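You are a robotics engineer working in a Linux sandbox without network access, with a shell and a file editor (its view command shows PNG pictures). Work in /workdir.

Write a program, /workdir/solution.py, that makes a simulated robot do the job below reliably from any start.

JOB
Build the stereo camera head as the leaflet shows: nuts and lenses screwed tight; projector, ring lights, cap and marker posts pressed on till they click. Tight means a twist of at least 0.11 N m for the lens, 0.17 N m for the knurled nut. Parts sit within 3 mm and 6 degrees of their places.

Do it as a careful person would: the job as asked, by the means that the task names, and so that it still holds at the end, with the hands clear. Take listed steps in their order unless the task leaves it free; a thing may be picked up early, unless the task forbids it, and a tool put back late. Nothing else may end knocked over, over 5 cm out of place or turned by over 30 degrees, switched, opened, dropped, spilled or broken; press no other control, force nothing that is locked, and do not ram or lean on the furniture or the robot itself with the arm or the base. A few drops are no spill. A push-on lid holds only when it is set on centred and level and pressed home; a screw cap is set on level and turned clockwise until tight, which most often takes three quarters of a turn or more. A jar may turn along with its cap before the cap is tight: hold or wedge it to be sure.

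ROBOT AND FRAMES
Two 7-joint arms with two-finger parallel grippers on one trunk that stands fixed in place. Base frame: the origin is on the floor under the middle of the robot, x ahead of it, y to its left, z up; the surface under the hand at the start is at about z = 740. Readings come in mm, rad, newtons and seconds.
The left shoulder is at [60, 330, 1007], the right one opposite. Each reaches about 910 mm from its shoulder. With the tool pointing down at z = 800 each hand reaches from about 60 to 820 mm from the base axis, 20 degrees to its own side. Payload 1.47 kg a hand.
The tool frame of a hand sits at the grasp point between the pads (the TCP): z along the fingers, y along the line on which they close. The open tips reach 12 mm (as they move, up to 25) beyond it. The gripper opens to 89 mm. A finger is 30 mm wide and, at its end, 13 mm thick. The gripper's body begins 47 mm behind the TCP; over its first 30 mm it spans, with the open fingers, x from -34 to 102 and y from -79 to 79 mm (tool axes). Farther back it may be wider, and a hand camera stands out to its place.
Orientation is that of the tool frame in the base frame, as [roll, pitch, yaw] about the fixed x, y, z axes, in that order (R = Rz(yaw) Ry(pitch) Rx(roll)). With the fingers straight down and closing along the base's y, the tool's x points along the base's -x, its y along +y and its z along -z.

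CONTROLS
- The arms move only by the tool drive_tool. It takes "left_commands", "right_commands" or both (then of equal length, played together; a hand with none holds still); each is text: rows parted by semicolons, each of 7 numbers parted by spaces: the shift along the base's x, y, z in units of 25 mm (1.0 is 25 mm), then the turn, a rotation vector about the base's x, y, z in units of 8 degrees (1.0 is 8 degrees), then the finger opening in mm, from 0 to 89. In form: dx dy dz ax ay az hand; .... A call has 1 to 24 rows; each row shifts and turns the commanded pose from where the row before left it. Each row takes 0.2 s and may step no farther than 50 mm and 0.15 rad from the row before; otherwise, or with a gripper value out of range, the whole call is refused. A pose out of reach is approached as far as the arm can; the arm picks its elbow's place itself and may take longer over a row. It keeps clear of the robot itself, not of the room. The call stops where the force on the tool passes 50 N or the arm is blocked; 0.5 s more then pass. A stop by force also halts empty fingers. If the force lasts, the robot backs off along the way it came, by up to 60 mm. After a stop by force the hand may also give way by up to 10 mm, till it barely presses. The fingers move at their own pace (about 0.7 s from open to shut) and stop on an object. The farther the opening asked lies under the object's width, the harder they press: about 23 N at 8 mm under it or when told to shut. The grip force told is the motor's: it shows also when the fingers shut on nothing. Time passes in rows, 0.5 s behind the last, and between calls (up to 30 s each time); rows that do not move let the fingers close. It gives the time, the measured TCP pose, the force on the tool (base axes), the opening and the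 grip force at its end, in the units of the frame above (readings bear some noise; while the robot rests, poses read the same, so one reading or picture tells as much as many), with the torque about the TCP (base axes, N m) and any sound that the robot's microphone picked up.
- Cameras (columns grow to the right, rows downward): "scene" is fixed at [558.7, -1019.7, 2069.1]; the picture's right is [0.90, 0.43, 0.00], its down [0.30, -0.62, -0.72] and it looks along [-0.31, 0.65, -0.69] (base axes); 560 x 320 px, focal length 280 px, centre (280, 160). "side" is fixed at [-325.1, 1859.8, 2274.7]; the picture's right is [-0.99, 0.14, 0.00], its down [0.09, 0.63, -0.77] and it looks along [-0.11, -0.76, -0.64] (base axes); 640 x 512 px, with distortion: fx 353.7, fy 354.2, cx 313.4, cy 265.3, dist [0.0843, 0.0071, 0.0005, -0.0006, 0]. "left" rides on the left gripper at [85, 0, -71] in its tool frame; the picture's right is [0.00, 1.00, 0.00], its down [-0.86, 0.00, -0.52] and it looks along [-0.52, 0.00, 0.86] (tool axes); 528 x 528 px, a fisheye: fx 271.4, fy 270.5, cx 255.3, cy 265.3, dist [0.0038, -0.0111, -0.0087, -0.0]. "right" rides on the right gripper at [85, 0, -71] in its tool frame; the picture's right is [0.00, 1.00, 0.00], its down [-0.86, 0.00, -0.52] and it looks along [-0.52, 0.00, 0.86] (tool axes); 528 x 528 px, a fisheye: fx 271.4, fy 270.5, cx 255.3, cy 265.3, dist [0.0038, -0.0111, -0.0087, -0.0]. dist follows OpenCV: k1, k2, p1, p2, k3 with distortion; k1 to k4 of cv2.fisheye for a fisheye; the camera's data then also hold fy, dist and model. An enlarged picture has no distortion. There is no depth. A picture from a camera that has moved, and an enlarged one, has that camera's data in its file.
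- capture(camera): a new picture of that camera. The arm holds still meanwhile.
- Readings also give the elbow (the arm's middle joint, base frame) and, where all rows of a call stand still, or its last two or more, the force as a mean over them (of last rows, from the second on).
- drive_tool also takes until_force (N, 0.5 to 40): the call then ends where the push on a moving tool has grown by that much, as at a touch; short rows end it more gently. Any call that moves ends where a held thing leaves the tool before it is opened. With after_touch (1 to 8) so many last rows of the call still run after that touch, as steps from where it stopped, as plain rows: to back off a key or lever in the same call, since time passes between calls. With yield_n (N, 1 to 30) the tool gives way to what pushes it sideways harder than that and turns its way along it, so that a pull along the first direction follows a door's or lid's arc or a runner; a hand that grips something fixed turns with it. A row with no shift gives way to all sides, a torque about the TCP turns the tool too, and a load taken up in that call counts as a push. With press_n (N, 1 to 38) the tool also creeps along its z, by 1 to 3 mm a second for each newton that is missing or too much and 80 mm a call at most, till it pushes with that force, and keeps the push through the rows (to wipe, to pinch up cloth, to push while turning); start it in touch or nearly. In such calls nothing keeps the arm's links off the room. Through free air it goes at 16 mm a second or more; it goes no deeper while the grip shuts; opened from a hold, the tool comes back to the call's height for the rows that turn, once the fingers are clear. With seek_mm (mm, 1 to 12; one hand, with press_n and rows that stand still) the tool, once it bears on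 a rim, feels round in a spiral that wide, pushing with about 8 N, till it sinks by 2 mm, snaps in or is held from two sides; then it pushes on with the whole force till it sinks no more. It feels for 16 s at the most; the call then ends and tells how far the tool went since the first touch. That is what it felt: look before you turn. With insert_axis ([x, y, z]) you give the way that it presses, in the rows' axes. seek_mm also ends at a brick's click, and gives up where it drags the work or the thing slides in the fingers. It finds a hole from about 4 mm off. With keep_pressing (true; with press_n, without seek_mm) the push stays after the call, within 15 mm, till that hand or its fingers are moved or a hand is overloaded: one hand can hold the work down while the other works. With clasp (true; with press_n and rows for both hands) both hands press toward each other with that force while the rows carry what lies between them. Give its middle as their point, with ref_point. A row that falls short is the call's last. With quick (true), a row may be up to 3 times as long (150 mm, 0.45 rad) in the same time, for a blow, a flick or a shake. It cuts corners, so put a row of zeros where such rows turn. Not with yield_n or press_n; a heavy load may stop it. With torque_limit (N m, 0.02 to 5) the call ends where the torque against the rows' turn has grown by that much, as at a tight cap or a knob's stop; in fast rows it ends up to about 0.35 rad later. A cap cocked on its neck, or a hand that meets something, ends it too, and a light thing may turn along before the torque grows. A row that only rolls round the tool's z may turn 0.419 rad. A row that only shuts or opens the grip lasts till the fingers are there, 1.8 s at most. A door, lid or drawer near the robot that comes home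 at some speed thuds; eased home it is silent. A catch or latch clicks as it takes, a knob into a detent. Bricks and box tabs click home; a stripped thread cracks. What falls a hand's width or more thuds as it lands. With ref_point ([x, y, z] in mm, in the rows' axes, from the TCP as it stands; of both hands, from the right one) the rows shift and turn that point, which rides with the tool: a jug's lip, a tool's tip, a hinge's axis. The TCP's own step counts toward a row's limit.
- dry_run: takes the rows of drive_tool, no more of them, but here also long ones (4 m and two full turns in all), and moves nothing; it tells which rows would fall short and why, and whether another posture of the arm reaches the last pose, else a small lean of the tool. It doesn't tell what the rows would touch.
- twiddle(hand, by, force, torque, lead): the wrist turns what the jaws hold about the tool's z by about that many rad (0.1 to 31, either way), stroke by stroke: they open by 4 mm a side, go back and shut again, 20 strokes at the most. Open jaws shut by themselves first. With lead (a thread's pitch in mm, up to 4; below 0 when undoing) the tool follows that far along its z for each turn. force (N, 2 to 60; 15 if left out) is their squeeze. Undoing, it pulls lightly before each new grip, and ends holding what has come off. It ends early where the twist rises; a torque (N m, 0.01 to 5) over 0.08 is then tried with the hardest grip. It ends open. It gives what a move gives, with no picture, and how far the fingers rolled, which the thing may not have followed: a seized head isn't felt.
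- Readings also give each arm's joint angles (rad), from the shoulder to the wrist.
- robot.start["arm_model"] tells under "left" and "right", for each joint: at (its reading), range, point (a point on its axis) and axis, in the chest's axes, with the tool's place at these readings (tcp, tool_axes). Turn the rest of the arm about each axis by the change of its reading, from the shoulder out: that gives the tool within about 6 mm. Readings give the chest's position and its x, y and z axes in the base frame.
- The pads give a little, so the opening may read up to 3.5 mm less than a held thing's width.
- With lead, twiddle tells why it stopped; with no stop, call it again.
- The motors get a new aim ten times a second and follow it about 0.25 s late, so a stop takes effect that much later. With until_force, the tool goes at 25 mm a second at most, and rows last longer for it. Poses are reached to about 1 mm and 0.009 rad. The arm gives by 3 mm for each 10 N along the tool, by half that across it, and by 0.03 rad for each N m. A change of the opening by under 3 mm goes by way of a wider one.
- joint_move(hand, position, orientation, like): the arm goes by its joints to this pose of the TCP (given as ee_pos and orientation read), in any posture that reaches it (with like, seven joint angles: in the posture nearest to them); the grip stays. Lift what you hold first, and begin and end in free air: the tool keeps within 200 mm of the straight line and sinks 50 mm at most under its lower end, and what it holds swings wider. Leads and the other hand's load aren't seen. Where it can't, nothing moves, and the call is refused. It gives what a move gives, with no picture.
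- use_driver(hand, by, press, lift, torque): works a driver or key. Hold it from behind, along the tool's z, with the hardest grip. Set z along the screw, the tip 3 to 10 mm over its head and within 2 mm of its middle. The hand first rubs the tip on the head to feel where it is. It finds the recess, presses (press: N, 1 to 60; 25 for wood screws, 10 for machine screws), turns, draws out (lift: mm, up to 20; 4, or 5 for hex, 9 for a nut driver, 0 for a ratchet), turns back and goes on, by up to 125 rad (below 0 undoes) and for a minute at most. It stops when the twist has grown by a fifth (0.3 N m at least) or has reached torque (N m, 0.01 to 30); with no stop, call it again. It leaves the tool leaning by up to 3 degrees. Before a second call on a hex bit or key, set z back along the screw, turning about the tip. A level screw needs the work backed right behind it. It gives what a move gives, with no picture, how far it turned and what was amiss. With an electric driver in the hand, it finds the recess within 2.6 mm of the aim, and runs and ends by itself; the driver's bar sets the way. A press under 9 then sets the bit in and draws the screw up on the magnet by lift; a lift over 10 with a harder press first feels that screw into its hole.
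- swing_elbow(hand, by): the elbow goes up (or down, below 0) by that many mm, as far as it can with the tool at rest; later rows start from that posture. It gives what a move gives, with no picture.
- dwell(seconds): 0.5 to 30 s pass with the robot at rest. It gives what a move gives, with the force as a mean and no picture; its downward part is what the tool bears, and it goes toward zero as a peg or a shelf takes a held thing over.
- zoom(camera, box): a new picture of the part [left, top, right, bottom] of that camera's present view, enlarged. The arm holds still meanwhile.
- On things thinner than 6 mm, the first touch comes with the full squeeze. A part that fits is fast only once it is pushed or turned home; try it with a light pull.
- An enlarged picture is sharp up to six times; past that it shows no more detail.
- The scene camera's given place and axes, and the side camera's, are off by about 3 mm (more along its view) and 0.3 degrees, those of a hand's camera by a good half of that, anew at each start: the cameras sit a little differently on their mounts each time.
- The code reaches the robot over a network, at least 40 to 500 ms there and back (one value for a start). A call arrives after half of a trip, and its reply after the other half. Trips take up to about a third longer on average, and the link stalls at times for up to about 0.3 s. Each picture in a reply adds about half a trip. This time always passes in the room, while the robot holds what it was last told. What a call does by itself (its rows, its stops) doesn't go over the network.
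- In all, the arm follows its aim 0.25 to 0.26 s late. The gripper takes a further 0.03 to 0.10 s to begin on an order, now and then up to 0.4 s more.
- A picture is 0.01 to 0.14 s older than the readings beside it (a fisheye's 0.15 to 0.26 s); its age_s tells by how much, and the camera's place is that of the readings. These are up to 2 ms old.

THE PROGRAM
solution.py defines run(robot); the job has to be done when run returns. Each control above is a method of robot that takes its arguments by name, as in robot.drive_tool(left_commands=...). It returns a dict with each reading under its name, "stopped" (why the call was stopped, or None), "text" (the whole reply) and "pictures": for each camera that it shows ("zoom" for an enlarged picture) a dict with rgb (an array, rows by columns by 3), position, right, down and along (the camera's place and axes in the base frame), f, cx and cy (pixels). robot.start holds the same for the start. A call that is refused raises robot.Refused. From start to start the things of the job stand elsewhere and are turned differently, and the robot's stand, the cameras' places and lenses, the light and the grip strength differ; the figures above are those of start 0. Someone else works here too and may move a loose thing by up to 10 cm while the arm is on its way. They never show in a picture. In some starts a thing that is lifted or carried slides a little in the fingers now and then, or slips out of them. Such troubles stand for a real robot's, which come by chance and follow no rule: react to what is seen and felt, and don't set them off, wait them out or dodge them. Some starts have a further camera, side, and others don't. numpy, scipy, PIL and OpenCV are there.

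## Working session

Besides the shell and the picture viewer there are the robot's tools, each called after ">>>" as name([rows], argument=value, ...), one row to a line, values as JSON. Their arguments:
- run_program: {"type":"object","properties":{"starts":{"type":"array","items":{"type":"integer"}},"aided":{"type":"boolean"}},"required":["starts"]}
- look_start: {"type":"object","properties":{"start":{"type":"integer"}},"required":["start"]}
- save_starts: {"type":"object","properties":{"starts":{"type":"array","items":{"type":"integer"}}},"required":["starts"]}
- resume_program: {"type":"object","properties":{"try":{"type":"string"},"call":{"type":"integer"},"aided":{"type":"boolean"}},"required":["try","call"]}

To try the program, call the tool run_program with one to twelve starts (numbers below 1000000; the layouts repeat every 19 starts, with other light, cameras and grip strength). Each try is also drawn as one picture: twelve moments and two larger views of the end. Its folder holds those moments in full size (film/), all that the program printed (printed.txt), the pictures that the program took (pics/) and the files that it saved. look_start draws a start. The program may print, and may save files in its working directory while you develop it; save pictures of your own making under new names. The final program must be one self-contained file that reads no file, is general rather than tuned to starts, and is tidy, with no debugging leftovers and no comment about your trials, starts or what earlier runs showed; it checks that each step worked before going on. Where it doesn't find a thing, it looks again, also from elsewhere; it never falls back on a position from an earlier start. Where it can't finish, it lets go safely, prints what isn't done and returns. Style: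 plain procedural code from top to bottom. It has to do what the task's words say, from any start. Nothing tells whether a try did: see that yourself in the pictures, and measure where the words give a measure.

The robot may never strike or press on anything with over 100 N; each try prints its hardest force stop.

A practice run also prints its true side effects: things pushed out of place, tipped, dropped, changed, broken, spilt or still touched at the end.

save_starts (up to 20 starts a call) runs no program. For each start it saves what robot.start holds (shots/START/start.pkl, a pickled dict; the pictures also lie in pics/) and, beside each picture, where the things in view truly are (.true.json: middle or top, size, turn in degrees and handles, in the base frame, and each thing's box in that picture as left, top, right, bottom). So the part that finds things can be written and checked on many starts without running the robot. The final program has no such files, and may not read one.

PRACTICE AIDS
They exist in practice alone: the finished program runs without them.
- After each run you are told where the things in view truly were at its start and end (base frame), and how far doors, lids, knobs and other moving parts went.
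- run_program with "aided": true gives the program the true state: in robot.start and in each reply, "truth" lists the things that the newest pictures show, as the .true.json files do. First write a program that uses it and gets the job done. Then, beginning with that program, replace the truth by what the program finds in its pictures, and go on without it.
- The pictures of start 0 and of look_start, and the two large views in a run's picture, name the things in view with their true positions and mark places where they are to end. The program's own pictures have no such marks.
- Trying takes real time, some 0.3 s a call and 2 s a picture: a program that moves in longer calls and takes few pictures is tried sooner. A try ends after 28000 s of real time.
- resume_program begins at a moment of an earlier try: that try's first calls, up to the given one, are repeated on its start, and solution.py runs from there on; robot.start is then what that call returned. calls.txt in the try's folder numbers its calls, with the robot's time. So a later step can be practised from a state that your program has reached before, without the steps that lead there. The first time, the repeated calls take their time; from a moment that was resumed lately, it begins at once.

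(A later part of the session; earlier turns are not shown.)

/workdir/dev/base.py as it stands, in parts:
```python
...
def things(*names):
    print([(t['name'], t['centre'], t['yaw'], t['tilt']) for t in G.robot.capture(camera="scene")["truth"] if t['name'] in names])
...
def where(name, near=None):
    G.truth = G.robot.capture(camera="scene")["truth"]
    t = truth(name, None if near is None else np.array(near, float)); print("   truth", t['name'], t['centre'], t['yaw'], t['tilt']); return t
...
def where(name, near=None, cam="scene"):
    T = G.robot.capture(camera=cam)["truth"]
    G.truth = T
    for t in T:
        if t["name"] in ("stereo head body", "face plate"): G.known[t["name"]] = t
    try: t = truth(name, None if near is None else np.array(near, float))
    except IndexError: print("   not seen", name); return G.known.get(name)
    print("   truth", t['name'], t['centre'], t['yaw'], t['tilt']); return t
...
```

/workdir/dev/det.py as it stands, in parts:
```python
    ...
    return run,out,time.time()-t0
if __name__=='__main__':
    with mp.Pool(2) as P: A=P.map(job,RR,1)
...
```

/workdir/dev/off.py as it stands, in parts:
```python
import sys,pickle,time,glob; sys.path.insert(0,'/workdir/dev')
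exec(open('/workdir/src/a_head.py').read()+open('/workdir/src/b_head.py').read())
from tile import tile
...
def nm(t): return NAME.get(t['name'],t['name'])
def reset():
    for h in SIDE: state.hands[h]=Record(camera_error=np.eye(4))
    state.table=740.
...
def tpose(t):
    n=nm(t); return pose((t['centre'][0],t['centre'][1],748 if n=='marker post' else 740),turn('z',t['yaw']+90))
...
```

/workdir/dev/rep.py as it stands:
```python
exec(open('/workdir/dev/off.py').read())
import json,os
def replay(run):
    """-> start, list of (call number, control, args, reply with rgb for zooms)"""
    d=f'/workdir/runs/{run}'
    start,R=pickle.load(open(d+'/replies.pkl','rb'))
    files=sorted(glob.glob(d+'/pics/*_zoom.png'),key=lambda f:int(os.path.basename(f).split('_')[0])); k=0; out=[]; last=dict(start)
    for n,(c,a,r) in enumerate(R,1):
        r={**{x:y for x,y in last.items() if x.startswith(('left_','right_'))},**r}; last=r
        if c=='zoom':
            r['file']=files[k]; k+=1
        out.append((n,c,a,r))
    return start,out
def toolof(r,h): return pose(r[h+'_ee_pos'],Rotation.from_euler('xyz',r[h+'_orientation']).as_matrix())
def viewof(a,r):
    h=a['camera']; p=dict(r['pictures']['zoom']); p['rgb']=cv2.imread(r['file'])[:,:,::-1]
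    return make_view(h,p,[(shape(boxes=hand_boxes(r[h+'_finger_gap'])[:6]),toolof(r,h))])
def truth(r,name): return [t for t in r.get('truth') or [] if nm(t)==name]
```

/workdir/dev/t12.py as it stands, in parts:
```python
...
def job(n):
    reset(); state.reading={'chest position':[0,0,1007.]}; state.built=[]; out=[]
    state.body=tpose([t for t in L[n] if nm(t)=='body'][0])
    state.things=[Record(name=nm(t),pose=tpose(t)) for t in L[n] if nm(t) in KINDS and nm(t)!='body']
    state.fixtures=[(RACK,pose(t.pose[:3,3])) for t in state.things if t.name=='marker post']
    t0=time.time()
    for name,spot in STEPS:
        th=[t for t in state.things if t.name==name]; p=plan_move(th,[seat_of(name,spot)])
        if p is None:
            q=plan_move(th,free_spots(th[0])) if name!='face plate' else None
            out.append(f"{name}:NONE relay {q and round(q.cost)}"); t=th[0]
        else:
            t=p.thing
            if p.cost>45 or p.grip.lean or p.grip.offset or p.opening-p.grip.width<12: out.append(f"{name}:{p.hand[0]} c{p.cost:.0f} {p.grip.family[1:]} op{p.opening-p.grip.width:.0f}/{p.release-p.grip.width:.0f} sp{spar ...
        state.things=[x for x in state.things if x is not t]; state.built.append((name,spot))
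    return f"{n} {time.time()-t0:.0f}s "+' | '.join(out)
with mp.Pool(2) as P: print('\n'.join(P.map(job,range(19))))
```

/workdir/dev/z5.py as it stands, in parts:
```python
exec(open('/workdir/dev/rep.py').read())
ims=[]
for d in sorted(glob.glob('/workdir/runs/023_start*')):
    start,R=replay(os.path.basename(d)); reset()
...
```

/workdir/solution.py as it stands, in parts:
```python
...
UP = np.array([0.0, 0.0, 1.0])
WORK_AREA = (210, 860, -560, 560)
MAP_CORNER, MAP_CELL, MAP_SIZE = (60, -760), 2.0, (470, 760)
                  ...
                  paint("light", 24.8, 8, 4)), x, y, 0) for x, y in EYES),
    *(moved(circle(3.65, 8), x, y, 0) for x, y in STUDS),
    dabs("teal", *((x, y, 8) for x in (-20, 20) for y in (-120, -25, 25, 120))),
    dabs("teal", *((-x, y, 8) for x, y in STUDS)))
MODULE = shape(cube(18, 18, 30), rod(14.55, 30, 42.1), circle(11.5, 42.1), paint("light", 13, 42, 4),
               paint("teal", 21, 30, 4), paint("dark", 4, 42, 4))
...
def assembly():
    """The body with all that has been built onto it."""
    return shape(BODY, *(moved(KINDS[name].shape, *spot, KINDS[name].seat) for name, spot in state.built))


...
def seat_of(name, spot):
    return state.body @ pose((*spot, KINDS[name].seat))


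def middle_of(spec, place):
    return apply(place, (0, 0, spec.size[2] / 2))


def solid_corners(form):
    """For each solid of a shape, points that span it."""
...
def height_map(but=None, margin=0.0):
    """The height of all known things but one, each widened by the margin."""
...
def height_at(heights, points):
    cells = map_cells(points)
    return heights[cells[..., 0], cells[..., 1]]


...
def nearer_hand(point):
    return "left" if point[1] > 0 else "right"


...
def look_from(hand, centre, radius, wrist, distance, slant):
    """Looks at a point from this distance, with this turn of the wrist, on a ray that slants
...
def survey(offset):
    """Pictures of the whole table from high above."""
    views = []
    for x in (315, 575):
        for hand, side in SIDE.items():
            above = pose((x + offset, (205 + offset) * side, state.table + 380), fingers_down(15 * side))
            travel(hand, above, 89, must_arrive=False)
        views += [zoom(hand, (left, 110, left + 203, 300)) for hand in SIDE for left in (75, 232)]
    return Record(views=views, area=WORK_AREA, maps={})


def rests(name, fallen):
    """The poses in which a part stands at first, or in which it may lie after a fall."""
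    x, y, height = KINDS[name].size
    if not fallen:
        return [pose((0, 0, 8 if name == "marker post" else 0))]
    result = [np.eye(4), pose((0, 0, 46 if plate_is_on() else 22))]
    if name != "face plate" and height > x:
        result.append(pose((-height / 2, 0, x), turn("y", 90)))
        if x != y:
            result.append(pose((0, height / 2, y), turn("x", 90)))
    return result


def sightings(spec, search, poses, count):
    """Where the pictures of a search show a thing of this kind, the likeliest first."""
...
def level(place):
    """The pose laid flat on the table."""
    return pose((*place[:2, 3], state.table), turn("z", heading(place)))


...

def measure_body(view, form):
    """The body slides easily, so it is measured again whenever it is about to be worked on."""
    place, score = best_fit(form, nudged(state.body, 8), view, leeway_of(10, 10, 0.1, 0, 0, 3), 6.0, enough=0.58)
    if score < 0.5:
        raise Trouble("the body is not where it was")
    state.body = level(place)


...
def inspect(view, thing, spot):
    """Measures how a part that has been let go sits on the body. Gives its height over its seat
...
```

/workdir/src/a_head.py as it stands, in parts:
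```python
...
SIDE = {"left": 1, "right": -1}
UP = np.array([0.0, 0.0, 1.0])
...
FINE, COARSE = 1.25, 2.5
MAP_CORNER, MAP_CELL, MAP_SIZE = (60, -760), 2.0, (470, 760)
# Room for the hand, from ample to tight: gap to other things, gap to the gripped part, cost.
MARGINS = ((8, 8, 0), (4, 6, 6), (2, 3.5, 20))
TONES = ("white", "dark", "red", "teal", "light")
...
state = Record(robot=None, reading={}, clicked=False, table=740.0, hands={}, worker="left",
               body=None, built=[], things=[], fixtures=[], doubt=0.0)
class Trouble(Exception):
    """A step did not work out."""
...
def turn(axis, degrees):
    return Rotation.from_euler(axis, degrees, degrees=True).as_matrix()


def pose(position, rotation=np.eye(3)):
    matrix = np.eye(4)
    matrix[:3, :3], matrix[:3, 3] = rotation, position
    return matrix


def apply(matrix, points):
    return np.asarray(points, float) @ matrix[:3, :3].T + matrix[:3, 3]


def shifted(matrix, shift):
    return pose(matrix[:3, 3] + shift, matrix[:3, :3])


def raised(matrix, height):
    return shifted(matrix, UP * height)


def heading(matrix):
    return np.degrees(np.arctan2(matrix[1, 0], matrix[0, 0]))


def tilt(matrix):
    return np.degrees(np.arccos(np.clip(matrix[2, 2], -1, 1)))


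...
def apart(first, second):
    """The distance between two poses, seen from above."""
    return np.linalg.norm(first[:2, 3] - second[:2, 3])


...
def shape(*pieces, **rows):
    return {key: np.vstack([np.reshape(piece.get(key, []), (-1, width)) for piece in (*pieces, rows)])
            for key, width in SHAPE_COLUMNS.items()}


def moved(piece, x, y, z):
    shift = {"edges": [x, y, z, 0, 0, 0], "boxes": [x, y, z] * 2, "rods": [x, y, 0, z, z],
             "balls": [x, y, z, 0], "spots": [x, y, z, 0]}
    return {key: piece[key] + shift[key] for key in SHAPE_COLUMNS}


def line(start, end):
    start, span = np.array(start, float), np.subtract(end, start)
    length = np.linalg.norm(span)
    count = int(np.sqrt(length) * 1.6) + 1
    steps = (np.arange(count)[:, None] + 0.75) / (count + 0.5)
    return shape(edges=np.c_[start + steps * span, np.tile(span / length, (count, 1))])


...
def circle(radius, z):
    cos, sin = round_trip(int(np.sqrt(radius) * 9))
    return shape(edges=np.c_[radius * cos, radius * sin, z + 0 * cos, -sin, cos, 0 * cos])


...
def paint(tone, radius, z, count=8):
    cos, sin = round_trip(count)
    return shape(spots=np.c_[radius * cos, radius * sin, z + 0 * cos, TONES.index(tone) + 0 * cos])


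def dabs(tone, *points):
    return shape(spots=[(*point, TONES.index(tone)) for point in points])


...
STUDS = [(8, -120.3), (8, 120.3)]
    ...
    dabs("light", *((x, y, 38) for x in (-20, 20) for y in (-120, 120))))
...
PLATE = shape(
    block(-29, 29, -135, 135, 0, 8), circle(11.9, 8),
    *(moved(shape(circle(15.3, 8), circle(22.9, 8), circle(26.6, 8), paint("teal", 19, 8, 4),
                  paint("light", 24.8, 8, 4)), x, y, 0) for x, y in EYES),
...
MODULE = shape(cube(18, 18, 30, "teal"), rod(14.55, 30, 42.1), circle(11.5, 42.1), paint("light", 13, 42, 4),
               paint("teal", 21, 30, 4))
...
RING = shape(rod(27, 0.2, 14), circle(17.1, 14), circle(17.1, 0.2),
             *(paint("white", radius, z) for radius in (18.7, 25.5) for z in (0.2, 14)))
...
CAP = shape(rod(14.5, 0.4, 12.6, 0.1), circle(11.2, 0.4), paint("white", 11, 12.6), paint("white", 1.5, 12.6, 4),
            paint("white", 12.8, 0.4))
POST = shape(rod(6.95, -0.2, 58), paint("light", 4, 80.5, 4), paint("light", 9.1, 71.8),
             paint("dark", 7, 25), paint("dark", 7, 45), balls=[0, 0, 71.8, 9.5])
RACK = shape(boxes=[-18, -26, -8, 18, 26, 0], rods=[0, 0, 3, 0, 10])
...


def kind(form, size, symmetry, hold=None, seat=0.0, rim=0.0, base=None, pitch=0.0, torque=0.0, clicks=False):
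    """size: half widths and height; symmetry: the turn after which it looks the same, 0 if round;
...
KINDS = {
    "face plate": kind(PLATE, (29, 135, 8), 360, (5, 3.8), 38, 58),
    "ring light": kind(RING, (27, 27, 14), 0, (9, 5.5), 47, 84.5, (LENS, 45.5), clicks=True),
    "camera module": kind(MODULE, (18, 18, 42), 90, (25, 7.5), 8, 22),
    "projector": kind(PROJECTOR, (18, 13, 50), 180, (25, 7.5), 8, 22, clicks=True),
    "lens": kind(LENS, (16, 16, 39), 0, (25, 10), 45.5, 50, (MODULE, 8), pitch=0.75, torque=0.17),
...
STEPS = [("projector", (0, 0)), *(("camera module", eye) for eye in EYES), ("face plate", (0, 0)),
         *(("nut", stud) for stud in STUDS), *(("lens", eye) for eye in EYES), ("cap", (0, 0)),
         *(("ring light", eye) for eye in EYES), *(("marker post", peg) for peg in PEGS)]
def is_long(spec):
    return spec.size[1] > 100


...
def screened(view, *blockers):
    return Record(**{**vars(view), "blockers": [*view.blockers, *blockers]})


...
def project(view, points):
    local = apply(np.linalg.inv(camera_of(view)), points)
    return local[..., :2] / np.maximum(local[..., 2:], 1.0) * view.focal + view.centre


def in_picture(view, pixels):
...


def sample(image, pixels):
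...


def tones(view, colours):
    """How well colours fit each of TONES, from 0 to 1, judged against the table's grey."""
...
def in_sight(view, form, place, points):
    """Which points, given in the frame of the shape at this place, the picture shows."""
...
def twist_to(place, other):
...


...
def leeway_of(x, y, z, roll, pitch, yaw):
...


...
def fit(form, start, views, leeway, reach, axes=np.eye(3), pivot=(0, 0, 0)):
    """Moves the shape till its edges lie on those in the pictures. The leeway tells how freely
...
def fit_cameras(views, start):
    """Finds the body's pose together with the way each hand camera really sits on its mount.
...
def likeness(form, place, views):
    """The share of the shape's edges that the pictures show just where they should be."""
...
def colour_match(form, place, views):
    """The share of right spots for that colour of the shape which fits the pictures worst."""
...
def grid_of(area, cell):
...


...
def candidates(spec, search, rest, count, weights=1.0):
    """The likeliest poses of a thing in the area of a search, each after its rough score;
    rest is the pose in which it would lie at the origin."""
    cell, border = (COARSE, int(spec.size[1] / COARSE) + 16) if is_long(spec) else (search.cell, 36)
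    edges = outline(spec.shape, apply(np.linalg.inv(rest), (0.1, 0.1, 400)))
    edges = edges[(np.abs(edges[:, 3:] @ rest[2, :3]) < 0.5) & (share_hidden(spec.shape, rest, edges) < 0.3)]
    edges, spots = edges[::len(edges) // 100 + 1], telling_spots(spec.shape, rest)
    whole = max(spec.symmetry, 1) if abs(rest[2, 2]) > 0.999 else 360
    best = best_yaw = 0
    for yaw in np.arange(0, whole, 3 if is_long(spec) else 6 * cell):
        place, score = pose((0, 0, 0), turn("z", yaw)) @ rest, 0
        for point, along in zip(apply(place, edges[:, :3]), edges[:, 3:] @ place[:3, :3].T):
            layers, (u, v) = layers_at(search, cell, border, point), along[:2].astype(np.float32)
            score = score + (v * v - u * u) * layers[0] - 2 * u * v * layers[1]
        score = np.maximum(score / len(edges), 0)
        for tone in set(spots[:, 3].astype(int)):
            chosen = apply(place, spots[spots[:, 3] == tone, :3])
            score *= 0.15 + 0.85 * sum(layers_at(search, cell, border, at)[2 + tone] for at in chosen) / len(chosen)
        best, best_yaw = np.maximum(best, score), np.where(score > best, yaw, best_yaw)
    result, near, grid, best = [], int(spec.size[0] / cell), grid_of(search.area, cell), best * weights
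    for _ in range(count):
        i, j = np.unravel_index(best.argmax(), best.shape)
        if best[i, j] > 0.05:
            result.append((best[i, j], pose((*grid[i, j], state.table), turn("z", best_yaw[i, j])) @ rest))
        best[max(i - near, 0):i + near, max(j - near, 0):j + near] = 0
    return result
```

View /workdir/v/a.png

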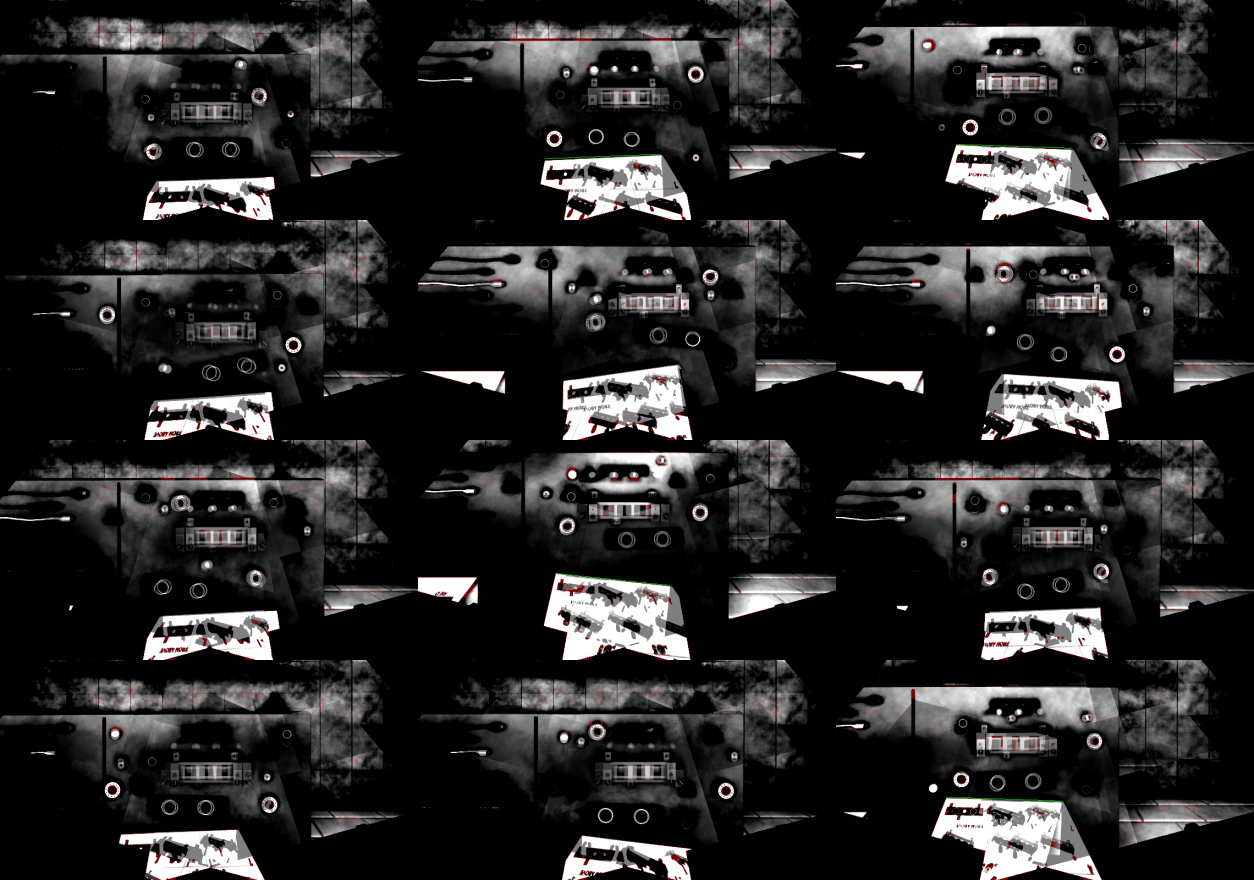

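```bash
cd /workdir; python3 - <<'EOF'
p='/workdir/src/a_head.py'; s=open(p).read()
s=s.replace('''RACK = shape(boxes=[-18, -26, -8, 18, 26, 0], rods=[0, 0, 3, 0, 10])
''','''RACK = shape(boxes=[-18, -26, -8, 18, 26, 0], rods=[0, 0, 3, 0, 10])
LEAFLET = shape(line((0, -210, 0), (0, 210, 0)), *(line((0, y, 0), (30, y, 60)) for y in (-210, 210)),
                dabs("white", *((3, y, 6) for y in range(-200, 201, 20))),
                boxes=[(z / 2 + 2, -208, 0, 300, 208, z) for z in range(10, 271, 20)])
''')
s=s.replace('''    *(moved(circle(3.65, 8), x, y, 0) for x, y in STUDS),
    dabs("teal", *((x, y, 8) for x in (-20, 20) for y in (-120, -25, 25, 120))),
    dabs("teal", *((-x, y, 8) for x, y in STUDS)))
''','''    STUD_HOLES, dabs("teal", *((x, y, 8) for x in (-20, 20) for y in (-120, -25, 25, 120))))
''')
s=s.replace('''PLATE = shape(
''','''STUD_HOLES = shape(*(moved(circle(3.65, 8), x, y, 0) for x, y in STUDS))
PLATE = shape(
''')
s=s.replace("WORK_AREA = (210, 860, -560, 560)","WORK_AREA = (210, 900, -560, 560)")
s=s.replace("(COARSE, 60) if is_long(spec)","(COARSE, int(spec.size[1] / COARSE) + 16) if is_long(spec)")
s=s.replace('''CAP = shape(''','''LAMPS = paint("red", 22, 14, 60)
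CAP = shape(''')
open(p,'w').write(s)

p='/workdir/src/b_head.py'; s=open(p).read()
i=s.index('def rests(name, fallen):'); j=s.index('def measure_body(')
s=s[:i]+'''def sightings(spec, search, count, height=0):
    """Where the pictures of a search show a thing of this kind standing, the likeliest first."""
    result = []
    for rough, guess in candidates(spec, search, pose(UP * height), count + 4):
        views = [view for view in search.views if in_picture(view, project(view, middle_of(spec, guess)))]
        if views:
            place = right_way_round(spec, fit(spec.shape, guess, views, resting_leeway(guess), 3.5), views)
            result.append((rough * likeness(spec.shape, place, views) * colour_match(spec.shape, place, views), place))
    return [place for score, place in sorted(result, key=lambda pair: -pair[0]) if score > 0.12]


def right_way_round(spec, place, views):
    """The two ends of the face plate differ only in where the holes for the studs are."""
    if spec.shape is not PLATE:
        return place
    twins = place, place @ pose((0, 0, 0), turn("z", 180))
    return max(twins, key=lambda twin: likeness(STUD_HOLES, twin, views))


def resting_leeway(place):
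    """A standing thing can only be elsewhere or turned; a fallen one may also be a little off level."""
    return leeway_of(5, 5, 0, 0, 0, 5) if tilt(place) < 0.5 else leeway_of(5, 5, 1, 2, 2, 5)


def known(name):
    return [thing for thing in state.things if thing.name == name]


def lacking(name):
    """How many parts of this kind are neither built in nor known to lie somewhere."""
    return sum(step[0] == name for step in STEPS[len(state.built):]) - len(known(name))


def forget(thing):
    state.things = [other for other in state.things if other is not thing]


def note_parts(search):
    """Adds the lacking parts that a search shows standing to the known ones."""
    for name in filter(lacking, KINDS):
        spec, on_rack = KINDS[name], name == "marker post"
        for place in sightings(spec, search, lacking(name), 8 * on_rack):
            if lacking(name) and height_at(height_map(), place[:3, 3]) < place[2, 3] + (13 if on_rack else 4):
                state.things.append(Record(name=name, pose=place, fast=False))
                if on_rack and not state.built:
                    state.fixtures.append((RACK, pose(place[:3, 3], state.body[:3, :3])))


def note_fixtures(search):
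    """Takes the poses of the body and of the leaflet from a search, if they show there."""
    form = assembly()
    for place in sightings(kind(form, (29, 135, 54), 360), search, 0)[:1]:
        if state.body is not None and place[:3, 0] @ state.body[:3, 0] < 0:
            place = fit(form, place @ pose((0, 0, 0), turn("z", 180)), search.views, resting_leeway(place), 3.5)
        state.body = place
    if not any(form is LEAFLET for form, _ in state.fixtures):
        state.fixtures += [(LEAFLET, place) for place in sightings(kind(LEAFLET, (29, 210, 0), 360), search, 0)[:1]]


def calibrate():
    """Looks at the body from all sides with both hands to learn how their cameras sit."""
    views = [look_from(hand, state.body[:3, 3] + (0, 20 * side, 22), 150, wrist, 220, 10)
             for hand, side in SIDE.items() for wrist in (70, 185, 300)]
    state.body = laid_flat(fit_cameras(views, state.body))


def laid_flat(place):
    return pose((*place[:2, 3], state.table), turn("z", heading(place)))


def lowest_point(form, attitude):
    """How far a shape, turned like this, reaches below its origin."""
    return (np.vstack(list(solid_corners(form))) @ attitude[2, :3]).min()


def attitudes(spec):
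    """The ways in which a part may be tilted after a fall."""
    if is_long(spec):
        return [turn("x", along) @ turn("y", across) for along in (0, -8, 8, -16, 16) for across in range(-80, 81, 20)]
    if spec.shape is POST:
        return [turn("y", angle) for angle in (0, *range(46, 131, 14))]
    return [turn("y", angle) @ turn("z", spin) for angle in range(0, 181, 30)
            for spin in range(0, spec.symmetry if angle % 180 and spec.symmetry else 1, 30)]


def hunt(name, search, feet):
    """Poses in which a search shows a fallen part with its lowest point about so high over the
    table, each after its score, the likeliest first. A part that is not level needs a prop."""
    spec, guesses = KINDS[name], []
    grid = grid_of(search.area, search.cell)
    inner, outer = 0.6 * min(spec.size[0], spec.size[2] / 2), np.linalg.norm(np.multiply(spec.size, (1, 1, 0.5)))
    under, beside = (height_at(height_map(margin=margin), grid) - state.table for margin in (inner, outer))
    for attitude, foot in product(attitudes(spec), feet):
        rest = pose(-attitude[:, 2] * (1, 1, 0) * spec.size[2] / 2, attitude)
        rest = raised(rest, foot - lowest_point(spec.shape, rest))
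        propped = beside > max(foot - 6, 1)
        if foot == 0 or propped.any():
            steady = foot == 0 and np.abs(attitude[2]).max() > 0.999
            weights = np.where(under < middle_of(spec, rest)[2] - inner, 1, 0.5) * np.where(propped | steady, 1, 0.6)
            guesses += candidates(spec, search, rest, 3, weights * (propped | (foot == 0)))
    guesses = sorted(guesses, key=lambda pair: -pair[0])[:50]
    return sorted((settle(spec, guess, search.views) for _, guess in guesses), key=lambda pair: -pair[0])


def settle(spec, guess, views):
    """Fits a part freely, among the known things. Gives its score and its pose."""
    others = [(KINDS[thing.name].shape, thing.pose) for thing in state.things if apart(thing.pose, guess) < 150]
    place = fit(spec.shape, guess, views, leeway_of(6, 6, 6, 15, 15, 15), 5.0, pivot=UP * spec.size[2] / 2)
    views = [screened(view, (assembly(), state.body), *others) for view in views]
    return likeness(spec.shape, place, views) * np.sqrt(colour_match(spec.shape, place, views)), place


def look_round(point, radius, distance, half):
    """A search, from three sides, of the square round a point."""
    views = [look_from(nearer_hand(point), point, radius, wrist, distance, 18) for wrist in (70, 170, 270)]
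    return Record(views=views, area=np.repeat(np.round(point[:2]), 2) + (-half, half, -half, half), cell=COARSE, maps={})


def best_pose(name, search):
    """The likeliest pose of a fallen part in a small search, after its score."""
    spec = KINDS[name]
    score, place = (hunt(name, search, FEET) or [(0, np.eye(4))])[0]
    for angle, axis, sign in product((20, 10), "xyz", (-1, 1)):
        middle = middle_of(spec, place)
        guess = pose(middle, turn(axis, sign * angle)) @ shifted(place, -middle)
        score, place = max((score, place), settle(spec, guess, search.views), key=lambda pair: pair[0])
    if spec.shape is RING:
        twins = place, place @ pose(UP * spec.size[2], turn("x", 180))
        upper, lower = sorted(twins, key=tilt)
        place = max((0.1, lower), *((share_of_lamps(twin, search.views), twin) for twin in twins), key=lambda pair: pair[0])[1]
    place = right_way_round(spec, place, search.views)
    if tilt(place) < 5 and place[2, 3] < state.table + 3:
        place = fit(spec.shape, laid_flat(place), search.views, resting_leeway(np.eye(4)), 2.0)
    return score, place


def share_of_lamps(place, views):
    """How much red shows where a ring light in this pose has its lamps."""
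    lamps, shares = LAMPS["spots"][:, :3], [0.0]
    for view in views:
        if in_sight(view, RING, place, lamps).mean() > 0.5:
            colours = sample(view.image, project(view, apply(place, lamps))[None])[0]
            shares.append(tones(view, colours)[TONES.index("red")].mean())
    return max(shares)


def examine(name, point):
    """Looks closely at what may be a part, and notes it if it is one."""
    far = 280 if is_long(KINDS[name]) else 200
    score, place = best_pose(name, look_round(point, 35 + max(KINDS[name].size), far, 15))
    if score > 0.52:
        state.things.append(Record(name=name, pose=place, fast=False))


def examine_suspects(name, search, feet):
    """Examines the three likeliest places in a search, till a lacking part is found."""
    wanted, points = lacking(name), []
    for score, place in hunt(name, search, feet):
        point = middle_of(KINDS[name], place)
        if score > 0.25 and len(points) < 3 and all(np.linalg.norm(point - other) > 18 for other in points):
            points.append(point)
            examine(name, point)
        if lacking(name) < wanted:
            return


def look_on_seat(name, spot):
    """Looks whether a part that has been lost sight of is on its place already."""
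    spec, seat = KINDS[name], seat_of(name, spot)
    view = look_from(nearer_hand(seat[:3, 3]), middle_of(spec, seat), max(90, spec.size[1]), 120, 170, 25)
    thing = Record(name=name, pose=seat, fast=False)
    try:
        if inspect(view, thing, spot) is not None and colour_match(spec.shape, thing.pose, [view]) > 0.5:
            state.things.append(thing)
    except Trouble:
        pass


def on_seat(name, spot):
    """The known parts of this kind that stand on this place, well or badly."""
    return [thing for thing in known(name) if apart(thing.pose, seat_of(name, spot)) < 5 and tilt(thing.pose) < 8]


def matches(thing, others):
    """Whether one of the others is of the same kind and stands at the same place."""
    return any(other.name == thing.name and np.linalg.norm(twist_to(thing.pose, other.pose)[:3]) < 6
               and abs(tilt(thing.pose) - tilt(other.pose)) < 6 for other in others)


def take_stock(name, spot):
    """Finds the body and the loose parts anew, and looks again, also from elsewhere, for what is lacking."""
    earlier = state.things
    for offset in (0, 50, -40):
        search, first_time = survey(offset), state.body is None
        note_fixtures(search)
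        if state.body is None:
            continue
        if first_time:
            note_parts(search)
            calibrate()
            search.maps = {}
        if first_time or not offset:
            state.things = []
        checked = list(state.things)
        note_parts(search)
        for thing in [thing for thing in state.things if earlier and not matches(thing, earlier + checked)]:
            forget(thing)
            examine(thing.name, middle_of(KINDS[thing.name], thing.pose))
        for lost in earlier:
            if lacking(lost.name) and not matches(lost, state.things):
                if lost.name == name and apart(lost.pose, seat_of(name, spot)) < 90:
                    look_on_seat(name, spot)
                if lacking(lost.name):
                    point = np.array([lost.pose[0, 3] + offset / 2, lost.pose[1, 3] + offset / 2, state.table])
                    examine_suspects(lost.name, look_round(point, 170, 280, 150), FEET)
        if lacking(name) and earlier:
            examine_suspects(name, Record(views=search.views, area=WORK_AREA, cell=COARSE, maps={}), FEET[:1])
        if known(name) and (offset or not any(map(lacking, KINDS))):
            return
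    raise Trouble(f"the {'body' if state.body is None else name} is nowhere to be seen")


'''+s[j:]
s=s.replace("state.body = level(place)","state.body = laid_flat(place)")
s=s.replace("return Record(views=views, area=WORK_AREA, maps={})","return Record(views=views, area=WORK_AREA, cell=FINE, maps={})")
open(p,'w').write(s)
p='/workdir/src/a_head.py'; s=open(p).read()
s=s.replace('''FINE, COARSE = 1.25, 2.5
''','''FINE, COARSE = 1.25, 2.5
# The heights over the table at which a fallen part is looked for.
FEET = (0, 10, 22, 34, 46, 58, 70, 82)
''')
open(p,'w').write(s)
EOF
cat > dev/det2.py <<'EOF'
exec(open('/workdir/dev/rep.py').read())
import multiprocessing as mp
RR=sorted(glob.glob('/workdir/runs/023_start*'))+sorted(glob.glob('/workdir/runs/021_start*'))
def job(d):
    run=os.path.basename(d); start,R=replay(run); reset()
    Z=[(a,r) for n,k,a,r in R if k=='zoom'][:8]
    V=[viewof(a,r) for a,r in Z]
    T={}
    for a,r in Z:
        for t in r['truth']: T[nm(t),tuple(t['centre'])]=t
    search=Record(views=V,area=WORK_AREA,cell=FINE,maps={}); out=[run]; t0=time.time()
    spec=kind(LEAFLET,(29,210,0),360)
    lf=[t for t in T.values() if t['name']=='leaflet']
    if lf: P=pose(lf[0]['centre'],turn('z',lf[0]['yaw']+90)); out.append(f"true {apply(P,(-96,0,0))[:2].round()} {lf[0]['yaw']+90}")
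    for rough,g in candidates(spec,search,np.eye(4),3):
        views=[v for v in V if in_picture(v,project(v,middle_of(spec,g)))]
        if not views: out.append(f'noview {g[:2,3]}'); continue
        p=fit(spec.shape,g,views,leeway_of(5,5,0,0,0,5),3.5)
        l,c=likeness(spec.shape,p,views),colour_match(spec.shape,p,views)
        out.append(f"{p[:2,3].round()} {heading(p):.0f} s{rough*l*c:.2f} r{rough:.2f} l{l:.2f} c{c:.2f}")
    spec=KINDS['face plate']; t=[t for t in T.values() if nm(t)=='face plate'][0]
    p=tpose(t); views=[v for v in V if in_picture(v,project(v,middle_of(spec,p)))]
    p=fit(spec.shape,p,views,leeway_of(5,5,0,0,0,5),3.5); q=p@pose((0,0,0),turn('z',180))
    out.append('twin %.2f %.2f all %.2f %.2f'%tuple(likeness(STUD_HOLES,x,vv) for vv in (views,V) for x in (p,q)))
    return ' | '.join(out)+f' {time.time()-t0:.0f}s'
if __name__=='__main__':
    with mp.Pool(2) as P: print('\n'.join(P.map(job,RR,1)))
EOF
export OMP_NUM_THREADS=1 OPENBLAS_NUM_THREADS=1; time python3 dev/det2.py
```

```text
023_start114 | [850.  28.] 3 s0.49 r0.92 l0.53 c1.00 | [851.  -3.] 3 s0.33 r0.83 l0.42 c0.95 | [849.  57.] 3 s0.32 r0.78 l0.44 c0.95 | twin 0.54 0.00 all 0.54 0.00 4s
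023_start115 | true [769. -86.] 2.0 | [773. -85.] 3 s0.63 r0.99 l0.64 c1.00 | [ 775. -117.] 3 s0.45 r0.89 l0.51 c1.00 | [772. -53.] 3 s0.31 r0.87 l0.39 c0.93 | twin 0.51 0.00 all 0.51 0.00 3s
023_start116 | true [ 732. -112.] -2.0 | [ 735. -121.] -2 s0.69 r0.96 l0.72 c1.00 | [ 295. -109.] 0 s0.46 r0.90 l0.56 c0.90 | [295. -72.] 0 s0.51 r0.90 l0.65 c0.88 | twin 0.69 0.00 all 0.72 0.00 4s
023_start117 | [845.  17.] 6 s0.34 r0.71 l0.49 c0.97 | [849. -21.] 4 s0.35 r0.62 l0.66 c0.85 | [842.  44.] 6 s0.23 r0.62 l0.39 c0.96 | twin 0.22 0.00 all 0.25 0.00 3s
023_start119 | [755. -26.] 9 s0.48 r0.92 l0.52 c1.00 | [753.   2.] 8 s0.27 r0.84 l0.32 c0.98 | [761. -69.] 8 s0.37 r0.77 l0.51 c0.95 | twin 0.68 0.00 all 0.59 0.00 3s
023_start121 | [773.  47.] -4 s0.56 r0.94 l0.62 c0.97 | [775.  79.] -4 s0.45 r0.90 l0.51 c0.97 | [770.  13.] -4 s0.40 r0.79 l0.55 c0.92 | twin 0.71 0.00 all 0.71 0.00 3s
023_start122 | [829.  39.] 3 s0.48 r0.98 l0.49 c1.00 | [831.  13.] 3 s0.27 r0.89 l0.32 c0.95 | [828.  71.] 3 s0.29 r0.82 l0.37 c0.95 | twin 0.36 0.00 all 0.44 0.00 3s
023_start124 | true [707. -51.] -6.0 | [709. -47.] -6 s0.65 r0.98 l0.66 c1.00 | [245.  60.] -0 s0.56 r0.94 l0.61 c0.97 | [245.  30.] 0 s0.56 r0.92 l0.63 c0.96 | twin 0.67 0.00 all 0.70 0.00 3s
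023_start126 | [817.  -6.] 3 s0.34 r0.89 l0.39 c1.00 | [821. -35.] 2 s0.23 r0.79 l0.30 c0.98 | [814.  23.] 2 s0.42 r0.74 l0.60 c0.95 | twin 0.54 0.00 all 0.58 0.00 3s
023_start130 | [ 825. -118.] 2 s0.58 r0.98 l0.60 c0.99 | [823. -90.] 2 s0.40 r0.89 l0.48 c0.94 | [ 826. -152.] 2 s0.47 r0.81 l0.58 c0.99 | twin 0.81 0.00 all 0.82 0.00 3s
023_start131 | [864.  52.] -7 s0.67 r0.88 l0.80 c0.95 | [860.  18.] -7 s0.44 r0.82 l0.59 c0.89 | [867.  76.] -7 s0.48 r0.76 l0.67 c0.95 | twin 0.50 0.00 all 0.50 0.00 3s
023_start132 | true [ 706. -147.] -2.0 | [ 296. -148.] -1 s0.16 r0.87 l0.20 c0.88 | [ 296. -107.] -1 s0.16 r0.87 l0.23 c0.82 | [ 295. -187.] 0 s0.38 r0.87 l0.51 c0.87 | twin 0.64 0.00 all 0.69 0.00 4s
021_start17 | [861.  44.] -6 s0.43 r0.86 l0.52 c0.97 | [862.  70.] -6 s0.32 r0.75 l0.44 c0.96 | [855.   7.] -6 s0.22 r0.73 l0.35 c0.89 | twin 0.47 0.00 all 0.47 0.00 3s
021_start4 | [734.  20.] -0 s0.57 r0.84 l0.72 c0.93 | [850.  47.] -177 s0.00 r0.81 l0.00 c0.60 | [735.  53.] -0 s0.63 r0.76 l0.87 c0.95 | twin 0.63 0.00 all 0.63 0.00 3s
real	0m26.471s
user	0m47.047s
sys	0m1.212s
```

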